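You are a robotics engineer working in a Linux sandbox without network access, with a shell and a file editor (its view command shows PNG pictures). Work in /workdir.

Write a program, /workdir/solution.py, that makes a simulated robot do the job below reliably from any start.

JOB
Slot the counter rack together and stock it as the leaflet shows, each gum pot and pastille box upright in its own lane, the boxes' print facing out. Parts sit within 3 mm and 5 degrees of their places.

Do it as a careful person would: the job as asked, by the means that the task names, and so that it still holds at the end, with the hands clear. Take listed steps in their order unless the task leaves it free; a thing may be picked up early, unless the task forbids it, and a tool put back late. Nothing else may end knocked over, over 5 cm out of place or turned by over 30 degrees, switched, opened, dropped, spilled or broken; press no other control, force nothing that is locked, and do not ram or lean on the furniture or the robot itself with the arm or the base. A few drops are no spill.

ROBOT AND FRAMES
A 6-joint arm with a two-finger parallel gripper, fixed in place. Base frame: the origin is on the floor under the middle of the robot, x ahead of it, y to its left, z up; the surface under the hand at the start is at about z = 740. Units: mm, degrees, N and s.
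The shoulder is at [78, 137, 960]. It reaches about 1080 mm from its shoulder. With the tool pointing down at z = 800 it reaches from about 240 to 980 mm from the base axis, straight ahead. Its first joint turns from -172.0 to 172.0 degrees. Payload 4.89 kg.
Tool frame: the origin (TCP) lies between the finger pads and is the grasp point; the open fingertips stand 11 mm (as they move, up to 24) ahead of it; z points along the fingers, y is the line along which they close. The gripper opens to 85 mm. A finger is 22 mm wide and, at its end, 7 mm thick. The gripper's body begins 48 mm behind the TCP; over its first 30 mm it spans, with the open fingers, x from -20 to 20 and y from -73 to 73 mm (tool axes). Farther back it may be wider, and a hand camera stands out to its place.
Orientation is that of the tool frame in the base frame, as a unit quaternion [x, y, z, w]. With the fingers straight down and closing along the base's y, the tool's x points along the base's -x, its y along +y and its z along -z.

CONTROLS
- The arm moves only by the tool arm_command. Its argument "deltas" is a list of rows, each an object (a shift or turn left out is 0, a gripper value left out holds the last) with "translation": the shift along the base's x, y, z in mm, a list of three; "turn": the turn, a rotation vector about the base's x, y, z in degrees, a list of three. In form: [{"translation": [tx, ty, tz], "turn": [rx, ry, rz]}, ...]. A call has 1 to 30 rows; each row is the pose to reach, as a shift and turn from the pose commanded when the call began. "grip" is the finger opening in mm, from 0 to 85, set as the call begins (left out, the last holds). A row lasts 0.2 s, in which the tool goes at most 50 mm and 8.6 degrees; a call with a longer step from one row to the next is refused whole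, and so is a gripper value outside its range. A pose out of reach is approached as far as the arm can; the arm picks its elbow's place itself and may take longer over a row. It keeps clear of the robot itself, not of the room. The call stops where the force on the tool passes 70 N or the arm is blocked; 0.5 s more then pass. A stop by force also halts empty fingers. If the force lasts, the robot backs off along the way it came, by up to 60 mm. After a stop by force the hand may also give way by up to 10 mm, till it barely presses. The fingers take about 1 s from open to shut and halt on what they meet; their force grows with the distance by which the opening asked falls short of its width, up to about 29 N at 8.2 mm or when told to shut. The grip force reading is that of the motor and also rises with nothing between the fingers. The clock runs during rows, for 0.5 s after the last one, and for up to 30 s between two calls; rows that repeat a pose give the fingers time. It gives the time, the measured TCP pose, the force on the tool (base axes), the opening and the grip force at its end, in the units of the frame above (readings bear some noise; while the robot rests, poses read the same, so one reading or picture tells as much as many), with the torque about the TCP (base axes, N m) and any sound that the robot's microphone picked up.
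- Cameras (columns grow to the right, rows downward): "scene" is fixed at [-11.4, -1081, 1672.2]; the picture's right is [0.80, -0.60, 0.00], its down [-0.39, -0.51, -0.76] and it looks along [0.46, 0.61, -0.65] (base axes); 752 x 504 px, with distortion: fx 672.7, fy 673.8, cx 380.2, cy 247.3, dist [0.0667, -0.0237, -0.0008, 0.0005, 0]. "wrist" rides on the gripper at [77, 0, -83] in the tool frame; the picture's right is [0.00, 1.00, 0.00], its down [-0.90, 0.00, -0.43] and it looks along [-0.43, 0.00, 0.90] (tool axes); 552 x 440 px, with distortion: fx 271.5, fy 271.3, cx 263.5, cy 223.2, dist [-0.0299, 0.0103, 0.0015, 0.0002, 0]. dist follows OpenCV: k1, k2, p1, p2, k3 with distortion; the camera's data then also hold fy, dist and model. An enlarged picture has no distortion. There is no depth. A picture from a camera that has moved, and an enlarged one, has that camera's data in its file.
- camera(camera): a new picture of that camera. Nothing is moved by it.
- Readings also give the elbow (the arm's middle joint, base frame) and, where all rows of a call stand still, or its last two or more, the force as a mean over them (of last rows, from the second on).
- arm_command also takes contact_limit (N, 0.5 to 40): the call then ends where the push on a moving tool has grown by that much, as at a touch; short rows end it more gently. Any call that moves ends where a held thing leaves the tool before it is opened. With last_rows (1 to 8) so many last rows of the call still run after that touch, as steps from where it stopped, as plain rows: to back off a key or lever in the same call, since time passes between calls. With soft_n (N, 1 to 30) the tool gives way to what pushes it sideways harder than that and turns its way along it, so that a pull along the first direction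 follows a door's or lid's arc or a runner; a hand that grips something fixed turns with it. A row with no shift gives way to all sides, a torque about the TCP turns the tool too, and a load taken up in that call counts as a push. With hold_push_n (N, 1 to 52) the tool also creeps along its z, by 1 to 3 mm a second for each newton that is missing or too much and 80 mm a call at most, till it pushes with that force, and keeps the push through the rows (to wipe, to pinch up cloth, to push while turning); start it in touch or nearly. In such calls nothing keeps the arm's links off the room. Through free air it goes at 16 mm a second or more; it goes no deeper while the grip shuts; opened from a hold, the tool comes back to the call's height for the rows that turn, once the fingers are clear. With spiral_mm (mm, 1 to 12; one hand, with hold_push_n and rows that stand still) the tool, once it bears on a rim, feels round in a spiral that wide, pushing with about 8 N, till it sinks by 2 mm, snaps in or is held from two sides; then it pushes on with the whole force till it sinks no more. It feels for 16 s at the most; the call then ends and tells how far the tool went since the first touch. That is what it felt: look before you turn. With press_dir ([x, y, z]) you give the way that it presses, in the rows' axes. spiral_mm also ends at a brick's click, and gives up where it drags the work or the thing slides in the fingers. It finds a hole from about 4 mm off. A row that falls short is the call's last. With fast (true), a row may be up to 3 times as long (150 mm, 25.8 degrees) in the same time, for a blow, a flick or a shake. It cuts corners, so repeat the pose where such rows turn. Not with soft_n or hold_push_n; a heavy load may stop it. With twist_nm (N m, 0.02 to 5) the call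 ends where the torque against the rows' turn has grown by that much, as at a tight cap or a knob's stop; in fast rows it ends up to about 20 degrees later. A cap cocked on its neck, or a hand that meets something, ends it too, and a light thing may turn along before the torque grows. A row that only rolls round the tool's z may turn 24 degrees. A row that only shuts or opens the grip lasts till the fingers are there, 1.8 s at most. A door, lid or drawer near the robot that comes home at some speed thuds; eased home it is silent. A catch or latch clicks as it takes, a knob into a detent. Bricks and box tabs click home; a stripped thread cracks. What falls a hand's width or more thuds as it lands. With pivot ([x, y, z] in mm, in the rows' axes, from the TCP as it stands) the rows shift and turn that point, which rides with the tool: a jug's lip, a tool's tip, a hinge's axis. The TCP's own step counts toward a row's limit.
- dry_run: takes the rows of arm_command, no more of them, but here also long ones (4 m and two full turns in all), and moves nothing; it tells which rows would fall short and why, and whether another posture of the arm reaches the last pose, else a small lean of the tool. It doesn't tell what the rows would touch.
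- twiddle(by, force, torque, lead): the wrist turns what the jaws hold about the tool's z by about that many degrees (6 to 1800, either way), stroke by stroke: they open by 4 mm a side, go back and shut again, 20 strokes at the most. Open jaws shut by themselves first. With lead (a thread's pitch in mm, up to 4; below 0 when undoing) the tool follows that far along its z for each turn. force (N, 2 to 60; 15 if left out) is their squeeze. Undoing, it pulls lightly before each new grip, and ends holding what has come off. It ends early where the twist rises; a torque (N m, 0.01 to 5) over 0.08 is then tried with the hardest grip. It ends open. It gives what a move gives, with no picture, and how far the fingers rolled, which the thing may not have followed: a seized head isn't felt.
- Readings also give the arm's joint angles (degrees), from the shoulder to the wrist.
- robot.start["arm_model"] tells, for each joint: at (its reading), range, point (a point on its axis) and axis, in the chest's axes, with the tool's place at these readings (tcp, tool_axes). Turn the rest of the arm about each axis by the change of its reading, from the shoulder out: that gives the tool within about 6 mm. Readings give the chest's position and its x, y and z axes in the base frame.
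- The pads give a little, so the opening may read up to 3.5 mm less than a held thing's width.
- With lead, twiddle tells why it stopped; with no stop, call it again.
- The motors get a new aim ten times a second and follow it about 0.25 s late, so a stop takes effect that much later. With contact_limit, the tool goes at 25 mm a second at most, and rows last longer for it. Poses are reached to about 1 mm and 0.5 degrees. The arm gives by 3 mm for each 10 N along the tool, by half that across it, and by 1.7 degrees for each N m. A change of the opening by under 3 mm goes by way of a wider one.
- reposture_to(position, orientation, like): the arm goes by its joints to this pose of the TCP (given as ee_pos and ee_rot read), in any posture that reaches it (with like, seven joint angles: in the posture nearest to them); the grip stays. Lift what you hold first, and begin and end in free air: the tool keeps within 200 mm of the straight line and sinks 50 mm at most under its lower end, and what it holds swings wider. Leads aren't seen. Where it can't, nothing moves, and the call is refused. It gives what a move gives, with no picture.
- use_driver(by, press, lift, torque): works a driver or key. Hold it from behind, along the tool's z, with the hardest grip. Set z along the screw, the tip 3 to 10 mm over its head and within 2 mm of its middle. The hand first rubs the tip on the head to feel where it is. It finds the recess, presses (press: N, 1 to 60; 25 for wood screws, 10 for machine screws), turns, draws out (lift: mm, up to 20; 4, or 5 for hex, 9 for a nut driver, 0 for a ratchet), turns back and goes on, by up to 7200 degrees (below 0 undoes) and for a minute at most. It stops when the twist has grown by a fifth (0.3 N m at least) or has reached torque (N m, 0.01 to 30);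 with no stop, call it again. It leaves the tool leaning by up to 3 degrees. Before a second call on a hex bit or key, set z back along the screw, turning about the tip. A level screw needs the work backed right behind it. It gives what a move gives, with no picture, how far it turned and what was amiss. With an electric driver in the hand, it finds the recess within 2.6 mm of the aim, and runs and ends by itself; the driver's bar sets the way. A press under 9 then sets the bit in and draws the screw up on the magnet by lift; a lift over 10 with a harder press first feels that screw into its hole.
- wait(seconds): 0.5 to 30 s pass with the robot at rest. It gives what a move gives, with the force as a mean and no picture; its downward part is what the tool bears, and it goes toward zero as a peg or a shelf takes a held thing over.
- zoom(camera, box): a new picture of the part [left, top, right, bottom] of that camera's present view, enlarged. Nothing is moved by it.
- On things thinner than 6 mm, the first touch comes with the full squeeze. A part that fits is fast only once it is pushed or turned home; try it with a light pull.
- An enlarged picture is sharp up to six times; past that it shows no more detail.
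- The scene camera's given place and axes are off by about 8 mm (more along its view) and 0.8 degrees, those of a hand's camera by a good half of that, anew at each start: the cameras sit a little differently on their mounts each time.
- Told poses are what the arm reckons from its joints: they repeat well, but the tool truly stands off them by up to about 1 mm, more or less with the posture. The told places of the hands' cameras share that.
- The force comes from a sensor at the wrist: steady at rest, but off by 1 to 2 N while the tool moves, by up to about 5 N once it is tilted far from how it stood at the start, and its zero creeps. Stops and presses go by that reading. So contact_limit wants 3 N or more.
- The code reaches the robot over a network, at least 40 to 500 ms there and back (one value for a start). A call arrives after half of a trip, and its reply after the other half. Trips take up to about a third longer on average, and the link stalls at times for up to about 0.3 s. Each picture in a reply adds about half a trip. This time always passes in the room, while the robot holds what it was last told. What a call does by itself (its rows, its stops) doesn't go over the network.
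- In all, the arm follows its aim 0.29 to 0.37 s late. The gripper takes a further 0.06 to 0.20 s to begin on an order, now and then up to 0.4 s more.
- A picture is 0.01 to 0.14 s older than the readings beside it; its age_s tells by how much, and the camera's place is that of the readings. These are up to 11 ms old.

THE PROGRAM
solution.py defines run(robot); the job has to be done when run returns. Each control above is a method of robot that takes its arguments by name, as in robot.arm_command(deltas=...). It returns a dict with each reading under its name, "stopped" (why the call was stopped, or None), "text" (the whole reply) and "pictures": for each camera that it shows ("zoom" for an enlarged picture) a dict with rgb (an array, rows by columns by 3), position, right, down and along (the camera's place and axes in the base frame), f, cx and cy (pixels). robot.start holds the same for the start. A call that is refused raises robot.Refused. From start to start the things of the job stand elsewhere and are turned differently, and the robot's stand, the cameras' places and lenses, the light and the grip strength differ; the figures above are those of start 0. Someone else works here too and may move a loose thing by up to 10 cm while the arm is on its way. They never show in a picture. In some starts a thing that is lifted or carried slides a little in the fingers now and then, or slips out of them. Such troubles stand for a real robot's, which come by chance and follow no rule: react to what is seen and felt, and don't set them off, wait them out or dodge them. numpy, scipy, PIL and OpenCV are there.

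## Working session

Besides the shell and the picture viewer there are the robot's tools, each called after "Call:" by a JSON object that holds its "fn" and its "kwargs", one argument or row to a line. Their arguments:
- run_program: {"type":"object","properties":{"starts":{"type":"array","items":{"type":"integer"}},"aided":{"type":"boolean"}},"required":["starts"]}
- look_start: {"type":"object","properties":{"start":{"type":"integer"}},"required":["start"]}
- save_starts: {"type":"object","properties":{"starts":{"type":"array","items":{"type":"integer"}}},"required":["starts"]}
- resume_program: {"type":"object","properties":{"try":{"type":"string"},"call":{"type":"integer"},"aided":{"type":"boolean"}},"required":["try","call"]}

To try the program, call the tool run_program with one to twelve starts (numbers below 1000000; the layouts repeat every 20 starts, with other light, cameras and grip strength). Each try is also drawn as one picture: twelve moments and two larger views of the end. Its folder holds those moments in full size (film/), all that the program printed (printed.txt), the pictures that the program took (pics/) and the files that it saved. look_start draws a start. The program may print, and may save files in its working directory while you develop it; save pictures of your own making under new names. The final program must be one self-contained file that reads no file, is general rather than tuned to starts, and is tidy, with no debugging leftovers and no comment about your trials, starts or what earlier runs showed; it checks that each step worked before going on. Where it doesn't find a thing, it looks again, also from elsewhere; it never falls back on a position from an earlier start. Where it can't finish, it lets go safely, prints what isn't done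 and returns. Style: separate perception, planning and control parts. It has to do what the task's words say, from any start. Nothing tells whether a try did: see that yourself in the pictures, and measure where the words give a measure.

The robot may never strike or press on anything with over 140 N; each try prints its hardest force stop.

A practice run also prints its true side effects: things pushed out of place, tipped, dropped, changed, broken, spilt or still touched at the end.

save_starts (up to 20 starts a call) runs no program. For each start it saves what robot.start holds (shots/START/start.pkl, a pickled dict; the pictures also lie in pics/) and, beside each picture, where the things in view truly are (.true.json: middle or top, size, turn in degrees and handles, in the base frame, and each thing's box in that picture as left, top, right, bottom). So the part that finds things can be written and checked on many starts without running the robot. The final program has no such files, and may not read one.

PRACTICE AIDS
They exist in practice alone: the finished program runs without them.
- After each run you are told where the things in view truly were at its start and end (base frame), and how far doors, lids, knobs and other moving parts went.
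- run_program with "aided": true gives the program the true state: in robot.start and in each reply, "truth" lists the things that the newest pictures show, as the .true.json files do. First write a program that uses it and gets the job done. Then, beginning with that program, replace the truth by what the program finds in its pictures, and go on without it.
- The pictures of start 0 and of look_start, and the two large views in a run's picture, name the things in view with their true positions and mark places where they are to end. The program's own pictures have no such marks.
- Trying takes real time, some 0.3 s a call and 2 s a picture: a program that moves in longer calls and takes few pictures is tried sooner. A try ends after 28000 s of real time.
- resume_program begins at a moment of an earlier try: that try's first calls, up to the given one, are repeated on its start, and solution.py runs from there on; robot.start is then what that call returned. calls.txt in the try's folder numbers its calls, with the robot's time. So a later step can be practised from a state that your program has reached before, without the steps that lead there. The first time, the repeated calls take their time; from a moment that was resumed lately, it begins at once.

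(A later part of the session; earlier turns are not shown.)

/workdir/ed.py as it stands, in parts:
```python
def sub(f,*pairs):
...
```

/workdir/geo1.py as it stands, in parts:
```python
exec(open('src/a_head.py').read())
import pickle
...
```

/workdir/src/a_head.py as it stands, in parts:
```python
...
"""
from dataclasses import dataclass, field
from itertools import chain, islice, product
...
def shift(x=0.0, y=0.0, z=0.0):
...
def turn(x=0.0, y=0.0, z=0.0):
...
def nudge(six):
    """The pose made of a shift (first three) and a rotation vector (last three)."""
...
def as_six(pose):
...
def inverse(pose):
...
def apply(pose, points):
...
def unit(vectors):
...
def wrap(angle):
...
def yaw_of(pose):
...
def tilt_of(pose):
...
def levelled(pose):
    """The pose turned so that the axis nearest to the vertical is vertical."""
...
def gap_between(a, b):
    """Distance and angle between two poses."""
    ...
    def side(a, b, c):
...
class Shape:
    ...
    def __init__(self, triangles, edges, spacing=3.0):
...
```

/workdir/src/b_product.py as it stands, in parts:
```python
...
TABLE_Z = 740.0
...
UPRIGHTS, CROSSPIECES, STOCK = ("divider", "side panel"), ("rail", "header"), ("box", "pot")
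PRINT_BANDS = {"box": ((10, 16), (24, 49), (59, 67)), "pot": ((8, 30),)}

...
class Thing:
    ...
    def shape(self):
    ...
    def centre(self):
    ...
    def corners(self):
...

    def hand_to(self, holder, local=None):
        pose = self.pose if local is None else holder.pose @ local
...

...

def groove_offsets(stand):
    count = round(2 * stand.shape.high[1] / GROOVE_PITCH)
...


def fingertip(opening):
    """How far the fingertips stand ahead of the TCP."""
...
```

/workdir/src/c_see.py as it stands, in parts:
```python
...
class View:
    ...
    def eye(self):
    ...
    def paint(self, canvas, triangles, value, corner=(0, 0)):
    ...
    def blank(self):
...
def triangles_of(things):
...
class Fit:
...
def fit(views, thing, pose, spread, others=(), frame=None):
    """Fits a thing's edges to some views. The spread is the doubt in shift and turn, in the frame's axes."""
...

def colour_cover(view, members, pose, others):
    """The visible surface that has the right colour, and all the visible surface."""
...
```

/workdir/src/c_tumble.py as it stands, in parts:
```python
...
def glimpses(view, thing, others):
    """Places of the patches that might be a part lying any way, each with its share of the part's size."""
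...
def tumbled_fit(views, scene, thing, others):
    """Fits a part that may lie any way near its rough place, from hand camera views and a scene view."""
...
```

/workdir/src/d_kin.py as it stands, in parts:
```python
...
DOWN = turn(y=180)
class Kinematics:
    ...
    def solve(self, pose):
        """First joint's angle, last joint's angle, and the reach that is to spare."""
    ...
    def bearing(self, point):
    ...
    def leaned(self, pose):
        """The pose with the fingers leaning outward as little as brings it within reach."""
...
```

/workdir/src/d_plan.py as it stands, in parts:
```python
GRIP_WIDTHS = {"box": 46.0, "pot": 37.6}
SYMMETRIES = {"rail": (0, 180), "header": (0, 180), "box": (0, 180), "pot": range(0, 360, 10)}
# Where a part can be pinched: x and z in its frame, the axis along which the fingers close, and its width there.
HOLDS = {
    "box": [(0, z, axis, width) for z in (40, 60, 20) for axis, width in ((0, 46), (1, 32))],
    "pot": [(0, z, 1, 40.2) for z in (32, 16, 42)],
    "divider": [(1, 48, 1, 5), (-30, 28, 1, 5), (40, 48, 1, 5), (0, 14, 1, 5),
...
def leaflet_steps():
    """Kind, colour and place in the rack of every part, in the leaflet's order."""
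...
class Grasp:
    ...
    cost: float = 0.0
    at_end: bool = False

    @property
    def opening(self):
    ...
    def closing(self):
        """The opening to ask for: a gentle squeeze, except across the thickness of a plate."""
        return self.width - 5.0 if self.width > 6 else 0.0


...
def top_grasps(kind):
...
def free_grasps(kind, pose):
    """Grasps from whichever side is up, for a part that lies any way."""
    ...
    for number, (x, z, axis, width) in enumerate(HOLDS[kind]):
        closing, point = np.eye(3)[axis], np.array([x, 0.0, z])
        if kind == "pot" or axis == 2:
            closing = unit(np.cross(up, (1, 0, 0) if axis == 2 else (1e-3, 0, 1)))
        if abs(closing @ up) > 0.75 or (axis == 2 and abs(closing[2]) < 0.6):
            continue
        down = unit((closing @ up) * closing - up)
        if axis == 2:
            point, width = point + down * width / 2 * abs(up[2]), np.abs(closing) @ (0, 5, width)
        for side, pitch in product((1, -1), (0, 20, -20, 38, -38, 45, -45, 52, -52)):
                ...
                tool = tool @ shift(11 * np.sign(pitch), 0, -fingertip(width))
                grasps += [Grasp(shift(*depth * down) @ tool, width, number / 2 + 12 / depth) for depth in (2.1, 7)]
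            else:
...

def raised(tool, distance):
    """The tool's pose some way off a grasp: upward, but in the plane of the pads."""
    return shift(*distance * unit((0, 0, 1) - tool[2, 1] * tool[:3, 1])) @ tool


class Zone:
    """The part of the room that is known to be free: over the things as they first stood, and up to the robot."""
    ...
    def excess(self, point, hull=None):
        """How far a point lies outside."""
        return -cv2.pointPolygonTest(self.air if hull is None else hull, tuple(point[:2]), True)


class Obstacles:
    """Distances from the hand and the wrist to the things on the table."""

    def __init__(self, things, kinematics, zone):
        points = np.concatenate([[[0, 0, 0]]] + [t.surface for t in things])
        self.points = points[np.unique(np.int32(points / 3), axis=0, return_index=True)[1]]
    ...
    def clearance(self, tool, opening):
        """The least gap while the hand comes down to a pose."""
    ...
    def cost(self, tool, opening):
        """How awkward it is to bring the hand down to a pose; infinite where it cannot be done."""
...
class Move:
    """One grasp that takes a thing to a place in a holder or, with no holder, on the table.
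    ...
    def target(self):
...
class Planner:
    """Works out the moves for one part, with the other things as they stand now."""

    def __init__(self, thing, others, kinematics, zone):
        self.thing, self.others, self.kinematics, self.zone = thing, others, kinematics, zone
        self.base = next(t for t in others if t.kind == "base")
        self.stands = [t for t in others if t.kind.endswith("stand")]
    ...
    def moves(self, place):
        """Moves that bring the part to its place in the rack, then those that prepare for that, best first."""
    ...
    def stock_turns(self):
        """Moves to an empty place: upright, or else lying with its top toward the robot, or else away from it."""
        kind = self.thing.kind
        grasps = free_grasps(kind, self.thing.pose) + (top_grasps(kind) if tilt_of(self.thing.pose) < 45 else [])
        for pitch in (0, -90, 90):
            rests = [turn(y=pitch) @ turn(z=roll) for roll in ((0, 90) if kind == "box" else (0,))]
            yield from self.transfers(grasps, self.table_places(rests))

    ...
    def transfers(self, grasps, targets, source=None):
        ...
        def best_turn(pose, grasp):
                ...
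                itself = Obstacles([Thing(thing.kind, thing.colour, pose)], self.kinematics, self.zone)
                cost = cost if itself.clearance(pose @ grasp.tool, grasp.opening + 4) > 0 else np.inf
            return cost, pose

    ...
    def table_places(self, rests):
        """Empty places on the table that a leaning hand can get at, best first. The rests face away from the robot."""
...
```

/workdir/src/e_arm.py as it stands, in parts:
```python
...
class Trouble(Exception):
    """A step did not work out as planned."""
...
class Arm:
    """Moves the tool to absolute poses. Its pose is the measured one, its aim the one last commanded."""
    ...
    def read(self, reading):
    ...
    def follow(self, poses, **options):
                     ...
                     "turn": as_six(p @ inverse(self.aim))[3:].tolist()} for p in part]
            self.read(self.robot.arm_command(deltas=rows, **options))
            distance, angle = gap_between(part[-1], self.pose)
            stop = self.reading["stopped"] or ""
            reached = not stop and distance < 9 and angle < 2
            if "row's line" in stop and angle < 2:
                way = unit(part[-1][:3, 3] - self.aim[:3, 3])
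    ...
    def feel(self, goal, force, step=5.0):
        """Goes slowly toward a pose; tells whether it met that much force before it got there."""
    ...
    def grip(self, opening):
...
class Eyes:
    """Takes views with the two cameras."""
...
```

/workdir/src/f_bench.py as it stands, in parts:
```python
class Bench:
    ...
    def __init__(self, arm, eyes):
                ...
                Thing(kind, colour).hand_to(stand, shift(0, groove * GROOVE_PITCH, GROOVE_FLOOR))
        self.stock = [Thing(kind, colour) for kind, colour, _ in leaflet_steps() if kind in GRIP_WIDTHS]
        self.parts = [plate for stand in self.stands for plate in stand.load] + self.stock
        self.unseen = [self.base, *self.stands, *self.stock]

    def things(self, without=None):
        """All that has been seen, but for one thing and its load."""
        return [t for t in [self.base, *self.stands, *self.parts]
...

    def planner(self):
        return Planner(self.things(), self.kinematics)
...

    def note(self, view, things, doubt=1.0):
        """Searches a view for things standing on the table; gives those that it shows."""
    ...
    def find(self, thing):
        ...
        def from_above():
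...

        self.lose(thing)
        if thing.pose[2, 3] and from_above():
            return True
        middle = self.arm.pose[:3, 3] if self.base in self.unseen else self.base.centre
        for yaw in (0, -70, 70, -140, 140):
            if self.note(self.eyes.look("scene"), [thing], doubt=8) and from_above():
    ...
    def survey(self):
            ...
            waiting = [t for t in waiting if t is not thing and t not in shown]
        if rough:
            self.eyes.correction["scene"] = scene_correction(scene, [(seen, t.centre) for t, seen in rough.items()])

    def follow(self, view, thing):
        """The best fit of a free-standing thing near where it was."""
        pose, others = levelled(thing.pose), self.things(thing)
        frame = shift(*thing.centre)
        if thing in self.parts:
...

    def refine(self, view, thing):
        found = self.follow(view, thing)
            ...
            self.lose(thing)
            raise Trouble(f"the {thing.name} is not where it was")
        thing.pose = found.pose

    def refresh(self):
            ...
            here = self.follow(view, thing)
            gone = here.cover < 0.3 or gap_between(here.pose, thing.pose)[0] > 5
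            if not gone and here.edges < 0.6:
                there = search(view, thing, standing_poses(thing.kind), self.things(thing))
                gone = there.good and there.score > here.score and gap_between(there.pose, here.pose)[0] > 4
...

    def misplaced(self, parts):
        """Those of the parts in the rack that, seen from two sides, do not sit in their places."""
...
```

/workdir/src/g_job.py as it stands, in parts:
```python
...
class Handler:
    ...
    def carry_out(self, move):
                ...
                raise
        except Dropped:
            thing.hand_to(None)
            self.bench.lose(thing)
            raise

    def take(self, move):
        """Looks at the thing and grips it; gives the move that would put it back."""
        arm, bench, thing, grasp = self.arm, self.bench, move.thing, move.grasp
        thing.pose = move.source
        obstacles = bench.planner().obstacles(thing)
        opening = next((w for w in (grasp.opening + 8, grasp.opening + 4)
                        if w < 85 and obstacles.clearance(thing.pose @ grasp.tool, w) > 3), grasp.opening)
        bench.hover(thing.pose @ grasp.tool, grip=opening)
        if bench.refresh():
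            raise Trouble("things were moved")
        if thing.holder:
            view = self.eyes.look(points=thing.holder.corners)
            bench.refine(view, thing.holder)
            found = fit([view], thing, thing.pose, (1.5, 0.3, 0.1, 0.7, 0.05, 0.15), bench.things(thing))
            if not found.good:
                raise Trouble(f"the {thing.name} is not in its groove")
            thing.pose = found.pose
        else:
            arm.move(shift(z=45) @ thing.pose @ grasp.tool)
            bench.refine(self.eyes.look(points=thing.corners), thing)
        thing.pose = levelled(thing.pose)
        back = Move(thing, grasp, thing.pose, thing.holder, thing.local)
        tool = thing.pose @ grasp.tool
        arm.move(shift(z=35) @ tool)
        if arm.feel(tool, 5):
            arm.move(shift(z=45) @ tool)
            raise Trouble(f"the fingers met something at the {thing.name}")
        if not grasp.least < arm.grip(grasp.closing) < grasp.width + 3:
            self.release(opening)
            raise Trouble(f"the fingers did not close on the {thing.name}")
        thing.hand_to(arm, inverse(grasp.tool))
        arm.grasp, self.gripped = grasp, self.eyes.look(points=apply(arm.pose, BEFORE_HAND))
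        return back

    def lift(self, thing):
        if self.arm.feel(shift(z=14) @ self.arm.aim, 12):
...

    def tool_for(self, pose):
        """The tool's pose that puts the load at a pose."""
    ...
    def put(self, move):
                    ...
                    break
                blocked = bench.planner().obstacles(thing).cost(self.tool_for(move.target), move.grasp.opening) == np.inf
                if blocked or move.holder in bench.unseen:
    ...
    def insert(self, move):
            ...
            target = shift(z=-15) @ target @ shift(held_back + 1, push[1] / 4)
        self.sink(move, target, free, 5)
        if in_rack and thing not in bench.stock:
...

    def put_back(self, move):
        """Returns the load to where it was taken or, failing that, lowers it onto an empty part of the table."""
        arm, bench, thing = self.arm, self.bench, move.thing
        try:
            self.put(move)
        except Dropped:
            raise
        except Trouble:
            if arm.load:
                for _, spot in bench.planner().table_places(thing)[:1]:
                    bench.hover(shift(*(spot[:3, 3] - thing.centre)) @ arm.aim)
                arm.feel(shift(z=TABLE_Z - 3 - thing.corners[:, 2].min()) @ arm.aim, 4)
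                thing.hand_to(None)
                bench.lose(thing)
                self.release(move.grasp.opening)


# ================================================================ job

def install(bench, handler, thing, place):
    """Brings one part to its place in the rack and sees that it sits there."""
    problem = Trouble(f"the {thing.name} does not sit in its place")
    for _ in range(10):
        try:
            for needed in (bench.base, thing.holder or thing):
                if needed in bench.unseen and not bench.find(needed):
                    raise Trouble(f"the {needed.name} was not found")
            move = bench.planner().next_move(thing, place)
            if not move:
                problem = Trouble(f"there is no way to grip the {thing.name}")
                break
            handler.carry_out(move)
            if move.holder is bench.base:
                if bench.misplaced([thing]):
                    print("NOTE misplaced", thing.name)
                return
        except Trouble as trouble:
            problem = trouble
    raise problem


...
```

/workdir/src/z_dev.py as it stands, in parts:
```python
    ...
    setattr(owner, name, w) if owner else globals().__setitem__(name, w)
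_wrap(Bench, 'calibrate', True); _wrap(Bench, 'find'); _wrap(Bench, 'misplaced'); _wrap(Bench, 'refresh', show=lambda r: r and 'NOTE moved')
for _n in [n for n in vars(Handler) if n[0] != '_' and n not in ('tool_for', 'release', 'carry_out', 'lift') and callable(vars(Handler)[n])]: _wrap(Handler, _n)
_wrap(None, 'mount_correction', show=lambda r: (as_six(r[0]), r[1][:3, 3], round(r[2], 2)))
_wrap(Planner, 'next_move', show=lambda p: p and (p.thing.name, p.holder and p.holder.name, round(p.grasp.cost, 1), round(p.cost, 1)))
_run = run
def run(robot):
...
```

```bash
cd /workdir
python3 - <<'E'
from ed import sub
sub('src/d_plan.py','''        closing, point = np.eye(3)[axis], np.array([x, 0.0, z])
        if kind == "pot" or axis == 2:
            closing = unit(np.cross(up, (1, 0, 0) if axis == 2 else (1e-3, 0, 1)))
        if abs(closing @ up) > 0.75 or (axis == 2 and abs(closing[2]) < 0.6):
''','''        closing, point, edgewise = np.eye(3)[axis], np.array([x, 0.0, z]), axis == 2 and kind not in STOCK
        if edgewise or (kind, axis) == ("pot", 1):
            closing = unit(np.cross(up, (1, 0, 0) if edgewise else (1e-3, 0, 1)))
        if abs(closing @ up) > 0.75 or (edgewise and abs(closing[2]) < 0.6):
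''','''        if axis == 2:
''','''        if edgewise:
''','number / 2 + 12 / depth) for depth in (2.1, 7)]','''number / 2 + 12 / depth, edgewise=True)
                           for depth in (2.1, 7)]''',
'''((0, 46), (1, 32))],''','''((0, 46), (1, 32))] + [(0, 40, 2, 80)],''','''for z in (32, 16, 42)],''','''for z in (32, 16, 42)] + [(0, 35, 2, 70)],''',
'''    at_end: bool = False
''','''    at_end: bool = False
    edgewise: bool = False
''','''except across the thickness of a plate."""
        return self.width - 5.0 if self.width > 6 else 0.0
''','''except on a plate."""
        return self.width - (8.0 if self.edgewise else 5.0)
''','''        kind = self.thing.kind
        grasps = free_grasps(kind, self.thing.pose) + (top_grasps(kind) if tilt_of(self.thing.pose) < 45 else [])
        for pitch in (0, -90, 90):
            rests = [turn(y=pitch) @ turn(z=roll) for roll in ((0, 90) if kind == "box" else (0,))]
''','''        kind, tilt = self.thing.kind, tilt_of(self.thing.pose)
        grasps = free_grasps(kind, self.thing.pose) + (top_grasps(kind) if tilt < 45 else [])
        for pitch, yaws in ((0, [0]), (-90, [0, 30, -30]), (90, [30, -30])):
            rests = [turn(z=yaw) @ turn(y=pitch) @ turn(z=roll) for yaw in yaws for roll in ([0, 90] if kind == "box" else [0])]
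''','''    """The tool's pose some way off a grasp: upward, but in the plane of the pads."""
    return shift(*distance * unit((0, 0, 1) - tool[2, 1] * tool[:3, 1])) @ tool
''','''    """The tool's pose at some height above a grasp, in the plane of the pads."""
    way = (0, 0, 1) - tool[2, 1] * tool[:3, 1]
    return shift(*height * way / way[2]) @ tool
''','def raised(tool, distance)','def raised(tool, height)',
'''    def __init__(self, thing, others, kinematics, zone):
        self.thing, self.others, self.kinematics, self.zone = thing, others, kinematics, zone
''','''    def __init__(self, thing, others, kinematics, zone, misses=()):
        self.thing, self.others, self.kinematics, self.zone, self.misses = thing, others, kinematics, zone, misses
''','''                cost = cost if itself.clearance(pose @ grasp.tool, grasp.opening + 4) > 0 else np.inf
''','''                cost += 0 if itself.clearance(pose @ grasp.tool, grasp.opening + 4) > 0 else np.inf
                cost += 3 * sum(all(np.less(gap_between(pose @ grasp.tool, miss), 6)) for miss in self.misses)
''','''as they stand now."""''','''as they stand now.

    Misses are poses of the tool at which a grasp has failed.
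    """''')

sub('src/c_see.py','''def colour_cover(''','''def refit(views, thing, narrow, wide, others, frame=None, margin=0.08):
    """Fits a thing close to where it was, unless a wider search explains the views clearly better."""
    close = fit(views, thing, thing.pose, narrow, others, frame)
    if close.edges > 1 - 2 * margin:
        return close
    far = fit(views, thing, thing.pose, wide, others, frame)
    return far if far.edges > close.edges + margin else close


def resemblance(before, after, thing):
    """How well the edges on a held thing agree between two hand camera views; it is low once the thing has slid."""
    inside = cv2.dilate(after.paint(after.blank(), triangles_of([thing]), 1), np.ones((13, 1)))
    inside = cv2.erode(inside, np.ones((1, 9))) > cv2.dilate(after.paint(after.blank(), after.hand, 1), np.ones((9, 9)))
    slopes = [cv2.Sobel(cv2.GaussianBlur(np.log(v.rgb + 0.2), (5, 0), 1, sigmaY=2.5), -1, 0, 1)[inside] for v in (before, after)]
    return np.corrcoef([np.tanh(np.linalg.norm(s, axis=1) / 0.3) for s in slopes])[0, 1] if inside.sum() > 100 else 0.0


def colour_cover(''')

s=open('src/f_bench.py').read()
a=s.index('    def planner(self)'); b=s.index('    def note(')
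s=s[:a]+'''    def planner(self, part):
        return Planner(part, self.things(part), self.kinematics, self.zone, self.misses)

    def lose(self, thing):
        thing.hand_to(None)
        if thing not in self.unseen:
            self.unseen.append(thing)

    def safe_height(self, *goals):
        """The height of the TCP at which the hand and its load pass over everything, turned as now or as in a goal."""
        tops = [t.corners[:, 2].max() for t in self.things() if t not in self.arm.load]
        hanging = [tool[2, 3] - apply(tool @ t.local, t.shape.vertices)[:, 2].min()
                   for t in self.arm.load for tool in (self.arm.pose, *goals)]
        return max(tops + [TABLE_Z + (180 if self.unseen else 100)]) + max(hanging + [30]) + 25

    def travel(self, goal, **options):
        """Up, across and down to a pose in free air."""
        height = self.safe_height(goal)
        if np.hypot(*(goal - self.arm.aim)[:2, 3]) < 15 and gap_between(goal, self.arm.aim)[1] < 10:
            height = 0
        vias = [self.kinematics.leaned(raised(pose, height - pose[2, 3]))
                for pose in (self.arm.aim, goal) if pose[2, 3] < height - 3]
        self.arm.move(*vias, goal, **options)

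    def hover(self, pose, **options):
        """Goes to the safe height above a pose."""
        self.travel(self.kinematics.leaned(raised(pose, max(self.safe_height(pose) - pose[2, 3], 100))), **options)

    def viewpoint(self, point, height=1030.0, yaw=0.0, aside=-20.0):
        """A pose from which the hand camera looks down on a point, with the hand that far to the camera's side."""
        ahead = shift(*point[:2], max(height, self.safe_height())) @ turn(z=self.kinematics.bearing(point) - 12)
        for back in range(0, 500, 20):
            pose = ahead @ shift(-back) @ turn(y=-back / 10) @ turn(z=yaw) @ shift(-aside) @ DOWN
            if self.zone:
                pose = self.zone.confined(pose, 30)
            if self.kinematics.solve(pose)[2] > 25:
                break
        return pose

'''+s[b:]
a=s.index('    def follow(self'); b=s.index('    def refine(')
s=s[:a]+'''    def trace(self, part):
        """Finds a part that was moved or has fallen, however it lies; tells whether it was found."""
        was, tried = part.pose, []
        origin = part.centre
        for point, yaw in ((origin, 0), (self.base.centre, 120), (self.stands[0].centre, -60), (self.stands[1].centre, 60)):
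            self.travel(self.viewpoint(point, 1080, yaw), grip=85.0)
            patches = [(np.linalg.norm((place - origin)[:2]) - 300 * share, place) for camera in ("wrist", "scene")
                       for share, place in glimpses(self.eyes.look(camera), part, self.things())
                       if self.zone.excess(place, self.zone.table) < 300]
            for _, place in sorted(patches, key=lambda patch: patch[0])[:3]:
                if all(np.linalg.norm(place - other) > 30 for other in tried):
                    tried.append(place)
                    if self.study(part, place):
                        return True
        part.pose = was
        return False

    def study(self, part, place):
        """Looks at a place from three sides; tells whether the part lies there."""
        radius = np.linalg.norm(part.shape.high - part.shape.middle)
        around = place + (radius + 20) * np.r_[np.eye(3), -np.eye(3)[:2]]
        part.pose, views = shift(*(place - part.shape.middle)), []
        for yaw in (-80, 0, 80):
            self.travel(self.viewpoint(place, 900 + radius, yaw, 45))
            views.append(self.eyes.look(points=around))
        found = tumbled_fit(views, self.eyes.look("scene", around), part, self.things())
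        if found.edges < 0.42 or found.cover < (0.12 if part.kind == "header" else 0.45):
            return False
        part.pose = settled(part.shape, found.pose)
        self.unseen.remove(part)
        return True

    def follow(self, view, thing):
        """The best fit of a free-standing thing near where it was."""
        others, frame = self.things(thing), shift(*thing.centre)
        if thing in self.parts:
            return fit([view], thing, thing.pose, (2.5, 2.5, 0.01, 0.01, 0.01, 4), others, frame)
        thing.pose = levelled(thing.pose)
        return refit([view], thing, (0.6, 0.6, 0.1, 0.05, 0.05, 0.2), (2.5, 2.5, 0.1, 0.05, 0.05, 1), others, frame)

'''+s[b:]
a=s.index('    def misplaced(')
s=s[:a]+'''    def inspect(self, parts):
        """Sees how parts sit in the rack, from a second side where one seems out of place."""
        for x in (-60, 60):
            if parts:
                self.travel(self.viewpoint(apply(self.base.pose, (x, -70, 0)), 1010), grip=85.0)
                views = self.both_views(self.base, self.base.corners, self.base.corners)
                poses = {part: seat_of(views, part, self.things(part)) for part in parts}
                parts = [part for part in parts if poses[part] is None or not part.matches(poses[part])]
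        for part in parts:
            if poses[part] is None:
                self.lose(part)
            else:
                part.pose = poses[part]

    def seated(self, part, place):
        return part not in self.unseen and part.matches(self.base.pose @ place)


'''
open('src/f_bench.py','w').write(s)
sub('src/f_bench.py','''*self.stands, *self.stock]

    def things''','''*self.stands, *self.stock]
        self.zone, self.misses = None, []

    def things''','if kind in GRIP_WIDTHS]','if kind in STOCK]','''        self.lose(thing)
        if thing.pose[2, 3] and from_above():
''','''        self.lose(thing)
        if self.zone and thing in self.parts:
            return self.trace(thing)
        if thing.pose[2, 3] and from_above():
''','''        if rough:
''','''        self.zone = Zone(np.concatenate([t.corners for t in self.things()]), self.kinematics.shoulder)
        if rough:
''','''            gone = here.cover < 0.3 or gap_between(here.pose, thing.pose)[0] > 5
            if not gone and here.edges < 0.6:
''','''            gone = here.cover < (0.1 if thing.kind == "header" else 0.3) or gap_between(here.pose, thing.pose)[0] > 5
            if not gone and here.edges < 0.6 and tilt_of(thing.pose) < 1:
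''')
sub('src/d_plan.py','''tuple(point[:2]), True)
''','''tuple(point[:2]), True)

    def confined(self, pose, margin):
        """The pose shifted toward the middle till it lies no more than a margin outside."""
        while self.excess(pose[:3, 3]) > margin:
            pose = shift(*10 * unit(self.air.mean((0, 1)) - pose[:2, 3])) @ pose
        return pose
''','''SYMMETRIES = {"rail": (0, 180), "header": (0, 180), "box": (0, 180), "pot": range(0, 360, 10)}
''','')
sub('src/b_product.py','PRINT_BANDS =','''SYMMETRIES = {"rail": (0, 180), "header": (0, 180), "box": (0, 180), "pot": range(0, 360, 10)}
PRINT_BANDS =''','''    def hand_to(''','''    def matches(self, pose):
        """Whether the thing lies at a pose, well within what the job allows."""
        error, middle = inverse(pose) @ self.pose, self.shape.middle
        yaw = 0 if self.kind == "pot" else min(abs(wrap(yaw_of(error) - a)) for a in SYMMETRIES.get(self.kind, (0,)))
        return np.linalg.norm(apply(error, middle) - middle) < 2.2 and max(yaw, tilt_of(error)) < 4

    def hand_to(''','''def groove_offsets(''','''def settled(shape, pose):
    """A seen pose, made level where it nearly is, and then set on the table where it nearly is."""
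    level = levelled(pose @ shift(*shape.middle)) @ shift(*-shape.middle)
    pose = level if np.linalg.norm(apply(level, shape.vertices) - apply(pose, shape.vertices), axis=1).max() < 2.2 else pose
    gap = apply(pose, shape.vertices)[:, 2].min() - TABLE_Z - shape.low[2] * abs(pose[2, 2])
    return shift(z=-gap) @ pose if gap < 2.5 else pose


def groove_offsets(''')
sub('src/c_see.py','''def resemblance(''','''def seat_of(views, part, others):
    """The pose of a part that was put in the rack, or None where it is not there. A plate can only stand too high."""
    if part.kind in STOCK:
        found = fit(views, part, part.pose, (2.5, 2.5, 0.05, 0.05, 0.05, 3), others)
        return found.pose if found.edges > 0.4 and found.cover > 0.4 else None
    found = refit(views, part, (0.3, 0.3, 0.1, 0.05, 0.05, 0.1), (0.05, 0.7, 3, 0.05, 1, 0.1), others)
    if found.edges < 0.3 or found.cover < 0.12:
        return None
    return found.pose if (found.pose - part.pose)[2, 3] > 2.2 else part.pose


def resemblance(''')

s=open('src/g_job.py').read()
a=s.index('        except Dropped:\n            thing.hand_to(None)'); b=s.index('    def tool_for(')
s=s[:a]+'''        except Dropped:
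            self.bench.lose(thing)
            raise

    def take(self, move):
        """Looks at the thing and grips it; gives the move that would put it back."""
        arm, bench, thing, grasp = self.arm, self.bench, move.thing, move.grasp
        thing.pose = move.source
        obstacles = bench.planner(thing).obstacles
        opening = next((w for w in (grasp.opening + 8, grasp.opening + 4)
                        if w < 85 and obstacles.clearance(thing.pose @ grasp.tool, w) > 3), grasp.opening)
        bench.hover(thing.pose @ grasp.tool, grip=opening)
        if bench.refresh():
            raise Trouble("things were moved")
        if thing.kind in STOCK:
            arm.move(raised(thing.pose @ grasp.tool, 45))
            bench.refine(self.eyes.look(points=thing.corners), thing)
        elif thing.holder:
            view = self.eyes.look(points=thing.holder.corners)
            bench.refine(view, thing.holder)
            bench.refine(view, thing)
        back, tool = Move(thing, grasp, thing.pose, thing.holder, thing.local), thing.pose @ grasp.tool
        arm.move(raised(tool, 35))
        hindered = arm.feel(tool, 5) and gap_between(arm.pose, tool)[0] > 2
        if hindered or not grasp.least < arm.grip(grasp.closing) < grasp.width + 3:
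            bench.misses.append(tool)
            bench.lose(thing)
            self.release(opening)
            raise Trouble(f"the fingers did not get hold of the {thing.name}")
        thing.hand_to(arm, nudge(as_six(inverse(arm.pose) @ tool) * (1, 0, 1, 0, 1, 0)) @ inverse(grasp.tool))
        arm.grasp, self.gripped = grasp, self.eyes.look(points=apply(arm.pose, BEFORE_HAND))
        return back

    def lift(self, thing):
        if self.arm.feel(raised(self.arm.aim, 14), 12):
            raise Trouble(f"the {thing.name} did not come free")

    def release(self, opening):
        self.arm.grip(opening)
        self.arm.move(raised(self.arm.aim, 45), step=20)

    def look_close(self, thing, holder):
        """Sees where the holder stands, and whether the load has slid in the fingers."""
        arm, bench = self.arm, self.bench
        views = bench.both_views(holder, apply(arm.pose, BEFORE_HAND), np.r_[thing.corners, holder.corners])
        if arm.grasp.edgewise:
            return
        frame = shift(*apply(arm.pose, (0, 0, fingertip(arm.opening) - 9))) @ turn(z=yaw_of(arm.pose @ turn(z=90)) + 90)
        # The plain top edge of a rail or of the header board looks the same after a slide.
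        if thing.kind in CROSSPIECES or resemblance(self.gripped, views[0], thing) < 0.6:
            spread = (4, 0.3, 8, 0.02, 0.02, 0.02) if thing.kind in STOCK else (0.03, 0.3, 8, 0.05, 2.5, 0.2)
            found = fit(views, thing, thing.pose, spread, bench.things(thing), frame)
            if found.good:
                slide = as_six(inverse(frame) @ found.pose @ inverse(thing.pose) @ frame)
                slide *= np.abs(slide) > (2, 2, 2, 1, 1.2, 1)
                thing.pose = frame @ nudge(slide) @ inverse(frame) @ thing.pose
        if thing.kind not in STOCK:
            found = fit(views[:1], thing, thing.pose, (1, 0.4, 0.02, 0.05, 0.02, 0.2), (), frame)
            if found.good:
                thing.pose = found.pose

'''+s[b:]
a=s.index('    def put_back(')
s=s[:a]+'''    def put_back(self, move):
        """Returns the load to where it was taken or, failing that, sets it down."""
        try:
            self.put(move)
        except Dropped:
            raise
        except Trouble:
            if self.arm.load:
                self.set_down(move.thing)

    def set_down(self, thing):
        """Lowers the load till it rests, on an empty part of the table if the arm gets there, and lets go."""
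        arm, bench = self.arm, self.bench
        with suppress(Trouble):
            for _, spot in islice(bench.planner(thing).table_places([turn()]), 1):
                bench.hover(shift(*(spot[:3, 3] - thing.centre)) @ arm.aim)
        arm.feel(shift(z=TABLE_Z - 3 - thing.corners[:, 2].min()) @ arm.aim, 4)
        bench.lose(thing)
        self.release(arm.grasp.opening)


# ================================================================ job

def install(bench, handler, part, place):
    """Brings one part to its place in the rack and sees that it sits there."""
    problem, insertions = f"the {part.name} does not sit in its place", 0
    for _ in range(16):
        try:
            missing = [t for t in (bench.base, part.holder or part) if t in bench.unseen and not bench.find(t)]
            if missing:
                problem = f"the {missing[0].name} was not found"
                break
            if bench.seated(part, place):
                part.hand_to(bench.base)
                return
            move = next(bench.planner(part).moves(place), None) if insertions < 4 else None
            if not move:
                problem = f"there is no way to bring the {part.name} to its place"
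                break
            handler.carry_out(move)
            if move.holder is bench.base:
                insertions += 1
                bench.inspect([part])
        except Trouble as trouble:
            problem = str(trouble)
    raise Trouble(problem)


def run(robot):
    arm = Arm(robot)
    bench = Bench(arm, Eyes(robot, arm))
    handler = Handler(bench)
    places = {part: place for part, (_, _, place) in zip(bench.parts, leaflet_steps())}
    try:
        bench.survey()
        for part in bench.parts:
            install(bench, handler, part, places[part])
        bench.inspect(bench.parts)
        for part in bench.stock:
            install(bench, handler, part, places[part])
    except Trouble as trouble:
        print(f"Stopped: {trouble}.")
        with suppress(Trouble):
            bench.hover(arm.aim)
    left = [part.name for part in bench.parts if not bench.seated(part, places[part])]
    print("Not done: " + ", ".join(left) if left else "The rack is built and stocked.")
'''
open('src/g_job.py','w').write(s)
sub('src/g_job.py','bench.planner().obstacles(thing).cost','bench.planner(thing).obstacles.cost','''                blocked = bench.planner(thing).obstacles.cost(self.tool_for(move.target), move.grasp.opening) == np.inf
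                if blocked or move.holder in bench.unseen:
''','''                if {move.holder, bench.base} & {*bench.unseen} or np.isinf(
                        bench.planner(thing).obstacles.cost(self.tool_for(move.target), move.grasp.opening)):
''','self.sink(move, target, free, 5)','self.sink(move, target, free, 9)')
sub('src/f_bench.py','''        """The best fit of a free-standing thing near where it was."""
        others, frame = self.things(thing), shift(*thing.centre)
''','''        """The best fit of a thing near where it was."""
        others, frame = self.things(thing), shift(*thing.centre)
        if thing.holder and thing.kind not in STOCK:
            foot = shift(*thing.centre[:2], thing.corners[:, 2].min()) @ turn(z=yaw_of(thing.pose @ turn(z=90)) + 90)
            found = refit([view], thing, (1.5, 0.3, 0.1, 0.7, 0.05, 0.15), (10, 0.3, 0.1, 0.7, 0.05, 0.15), others, foot, 0.04)
            slide = as_six(inverse(foot) @ found.pose @ inverse(thing.pose) @ foot) * (1, 1, 0, 0, 0, 1)
            return Fit(foot @ nudge(slide) @ inverse(foot) @ thing.pose, found.edges, max(found.cover, 0.5))
''','''            raise Trouble(f"the {thing.name} is not where it was")
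        thing.pose = found.pose
''','''            raise Trouble(f"the {thing.name} is not where it was")
        thing.pose = found.pose if thing in self.parts else levelled(found.pose)
''')
sub('src/a_head.py','from dataclasses','from contextlib import suppress\nfrom dataclasses')
sub('src/e_arm.py','''            self.read(self.robot.arm_command(deltas=rows, **options))
''','''            try:
                self.read(self.robot.arm_command(deltas=rows, **options))
            except self.robot.Refused as refusal:
                raise Trouble(f"the arm refused a move ({refusal})") from refusal
''')
sub('src/z_dev.py',"_wrap(Bench, 'misplaced')","_wrap(Bench, 'inspect'); _wrap(None, 'tumbled_fit', True, show=lambda f: (f.pose[:3, 3], round(tilt_of(f.pose)), 'e%.2f c%.2f' % (f.edges, f.cover))); _wrap(None, 'resemblance', show=lambda r: round(r, 2))",
"""_wrap(Planner, 'next_move', show=lambda p: p and (p.thing.name, p.holder and p.holder.name, round(p.grasp.cost, 1), round(p.cost, 1)))
""","""_co = Handler.carry_out
def _carry(self, m):
    log('  = MOVE', m.thing.name, 'tilt %.0f>%.0f' % (tilt_of(m.source), tilt_of(m.target)), m.holder and m.holder.kind, 'lean %.0f>%.0f w%.0f' % (180 - tilt_of(m.source @ m.grasp.tool), 180 - tilt_of(m.target @ m.grasp.tool), m.grasp.width), m.thing.centre.round(), m.target[:3, 3].round()); _co(self, m)
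Handler.carry_out = _carry
""")
E
grep -n "GRIP_WIDTHS" src/*.py | cut -c1-120; export OMP_NUM_THREADS=1; python3 t15.py 0 1 8 9 16| tr '\n' '|'; ./build.sh
```

```text
src/d_plan.py:1:GRIP_WIDTHS = {"box": 46.0, "pot": 37.6}
src/d_plan.py:57:    width = GRIP_WIDTHS.get(kind, 5.0)
0 t90 b45/46>T90w80 b45/45>T0w32 b0/0 2s|1 t90 p38/51>T0w40 p0/0 2s|8 t90 b38/52>T90w80 b38/52>T0w32 b0/0 2s|9 t90 p10/1>T90w40 p38/52>T0w40 p0/0 8s|16 t90 r45/45>R90w28 r52/38>R0w5 r0/0 3s|
```

```bash
cd /workdir && ls && wc -l src/*.py && cat build.sh
```

```text
aid.py
build.sh
cal5.npy
col.py
dc.py
devlib.py
drops.py
dv.py
ed.py
exp_head.py
geo1.py
geo2.py
geo3.py
lg.sh
mont.py
pics
runs
shots
show.py
solution.py
src
start0
sum.py
t1.py
t10.pkl
t10.py
t11.pkl
t11.py
t11a.pkl
t12.py
t13.py
t14.py
t15.py
t16.py
t2.py
t3.py
t4.py
t5.py
t6.py
t7.py
t8.py
t9.pkl
t9.py
  163 src/a_head.py
  169 src/b_product.py
  395 src/c_see.py
  133 src/c_tumble.py
   76 src/d_kin.py
  299 src/d_plan.py
  114 src/e_arm.py
  237 src/f_bench.py
  225 src/g_job.py
   80 src/z_dev.py
 1891 total
#!/bin/bash
cd /workdir; if [ "$1" = final ]; then cat src/[a-y]_*.py > solution.py; else cat src/[a-z]_*.py $1 > solution.py; fi; python3 -c "import solution"
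```

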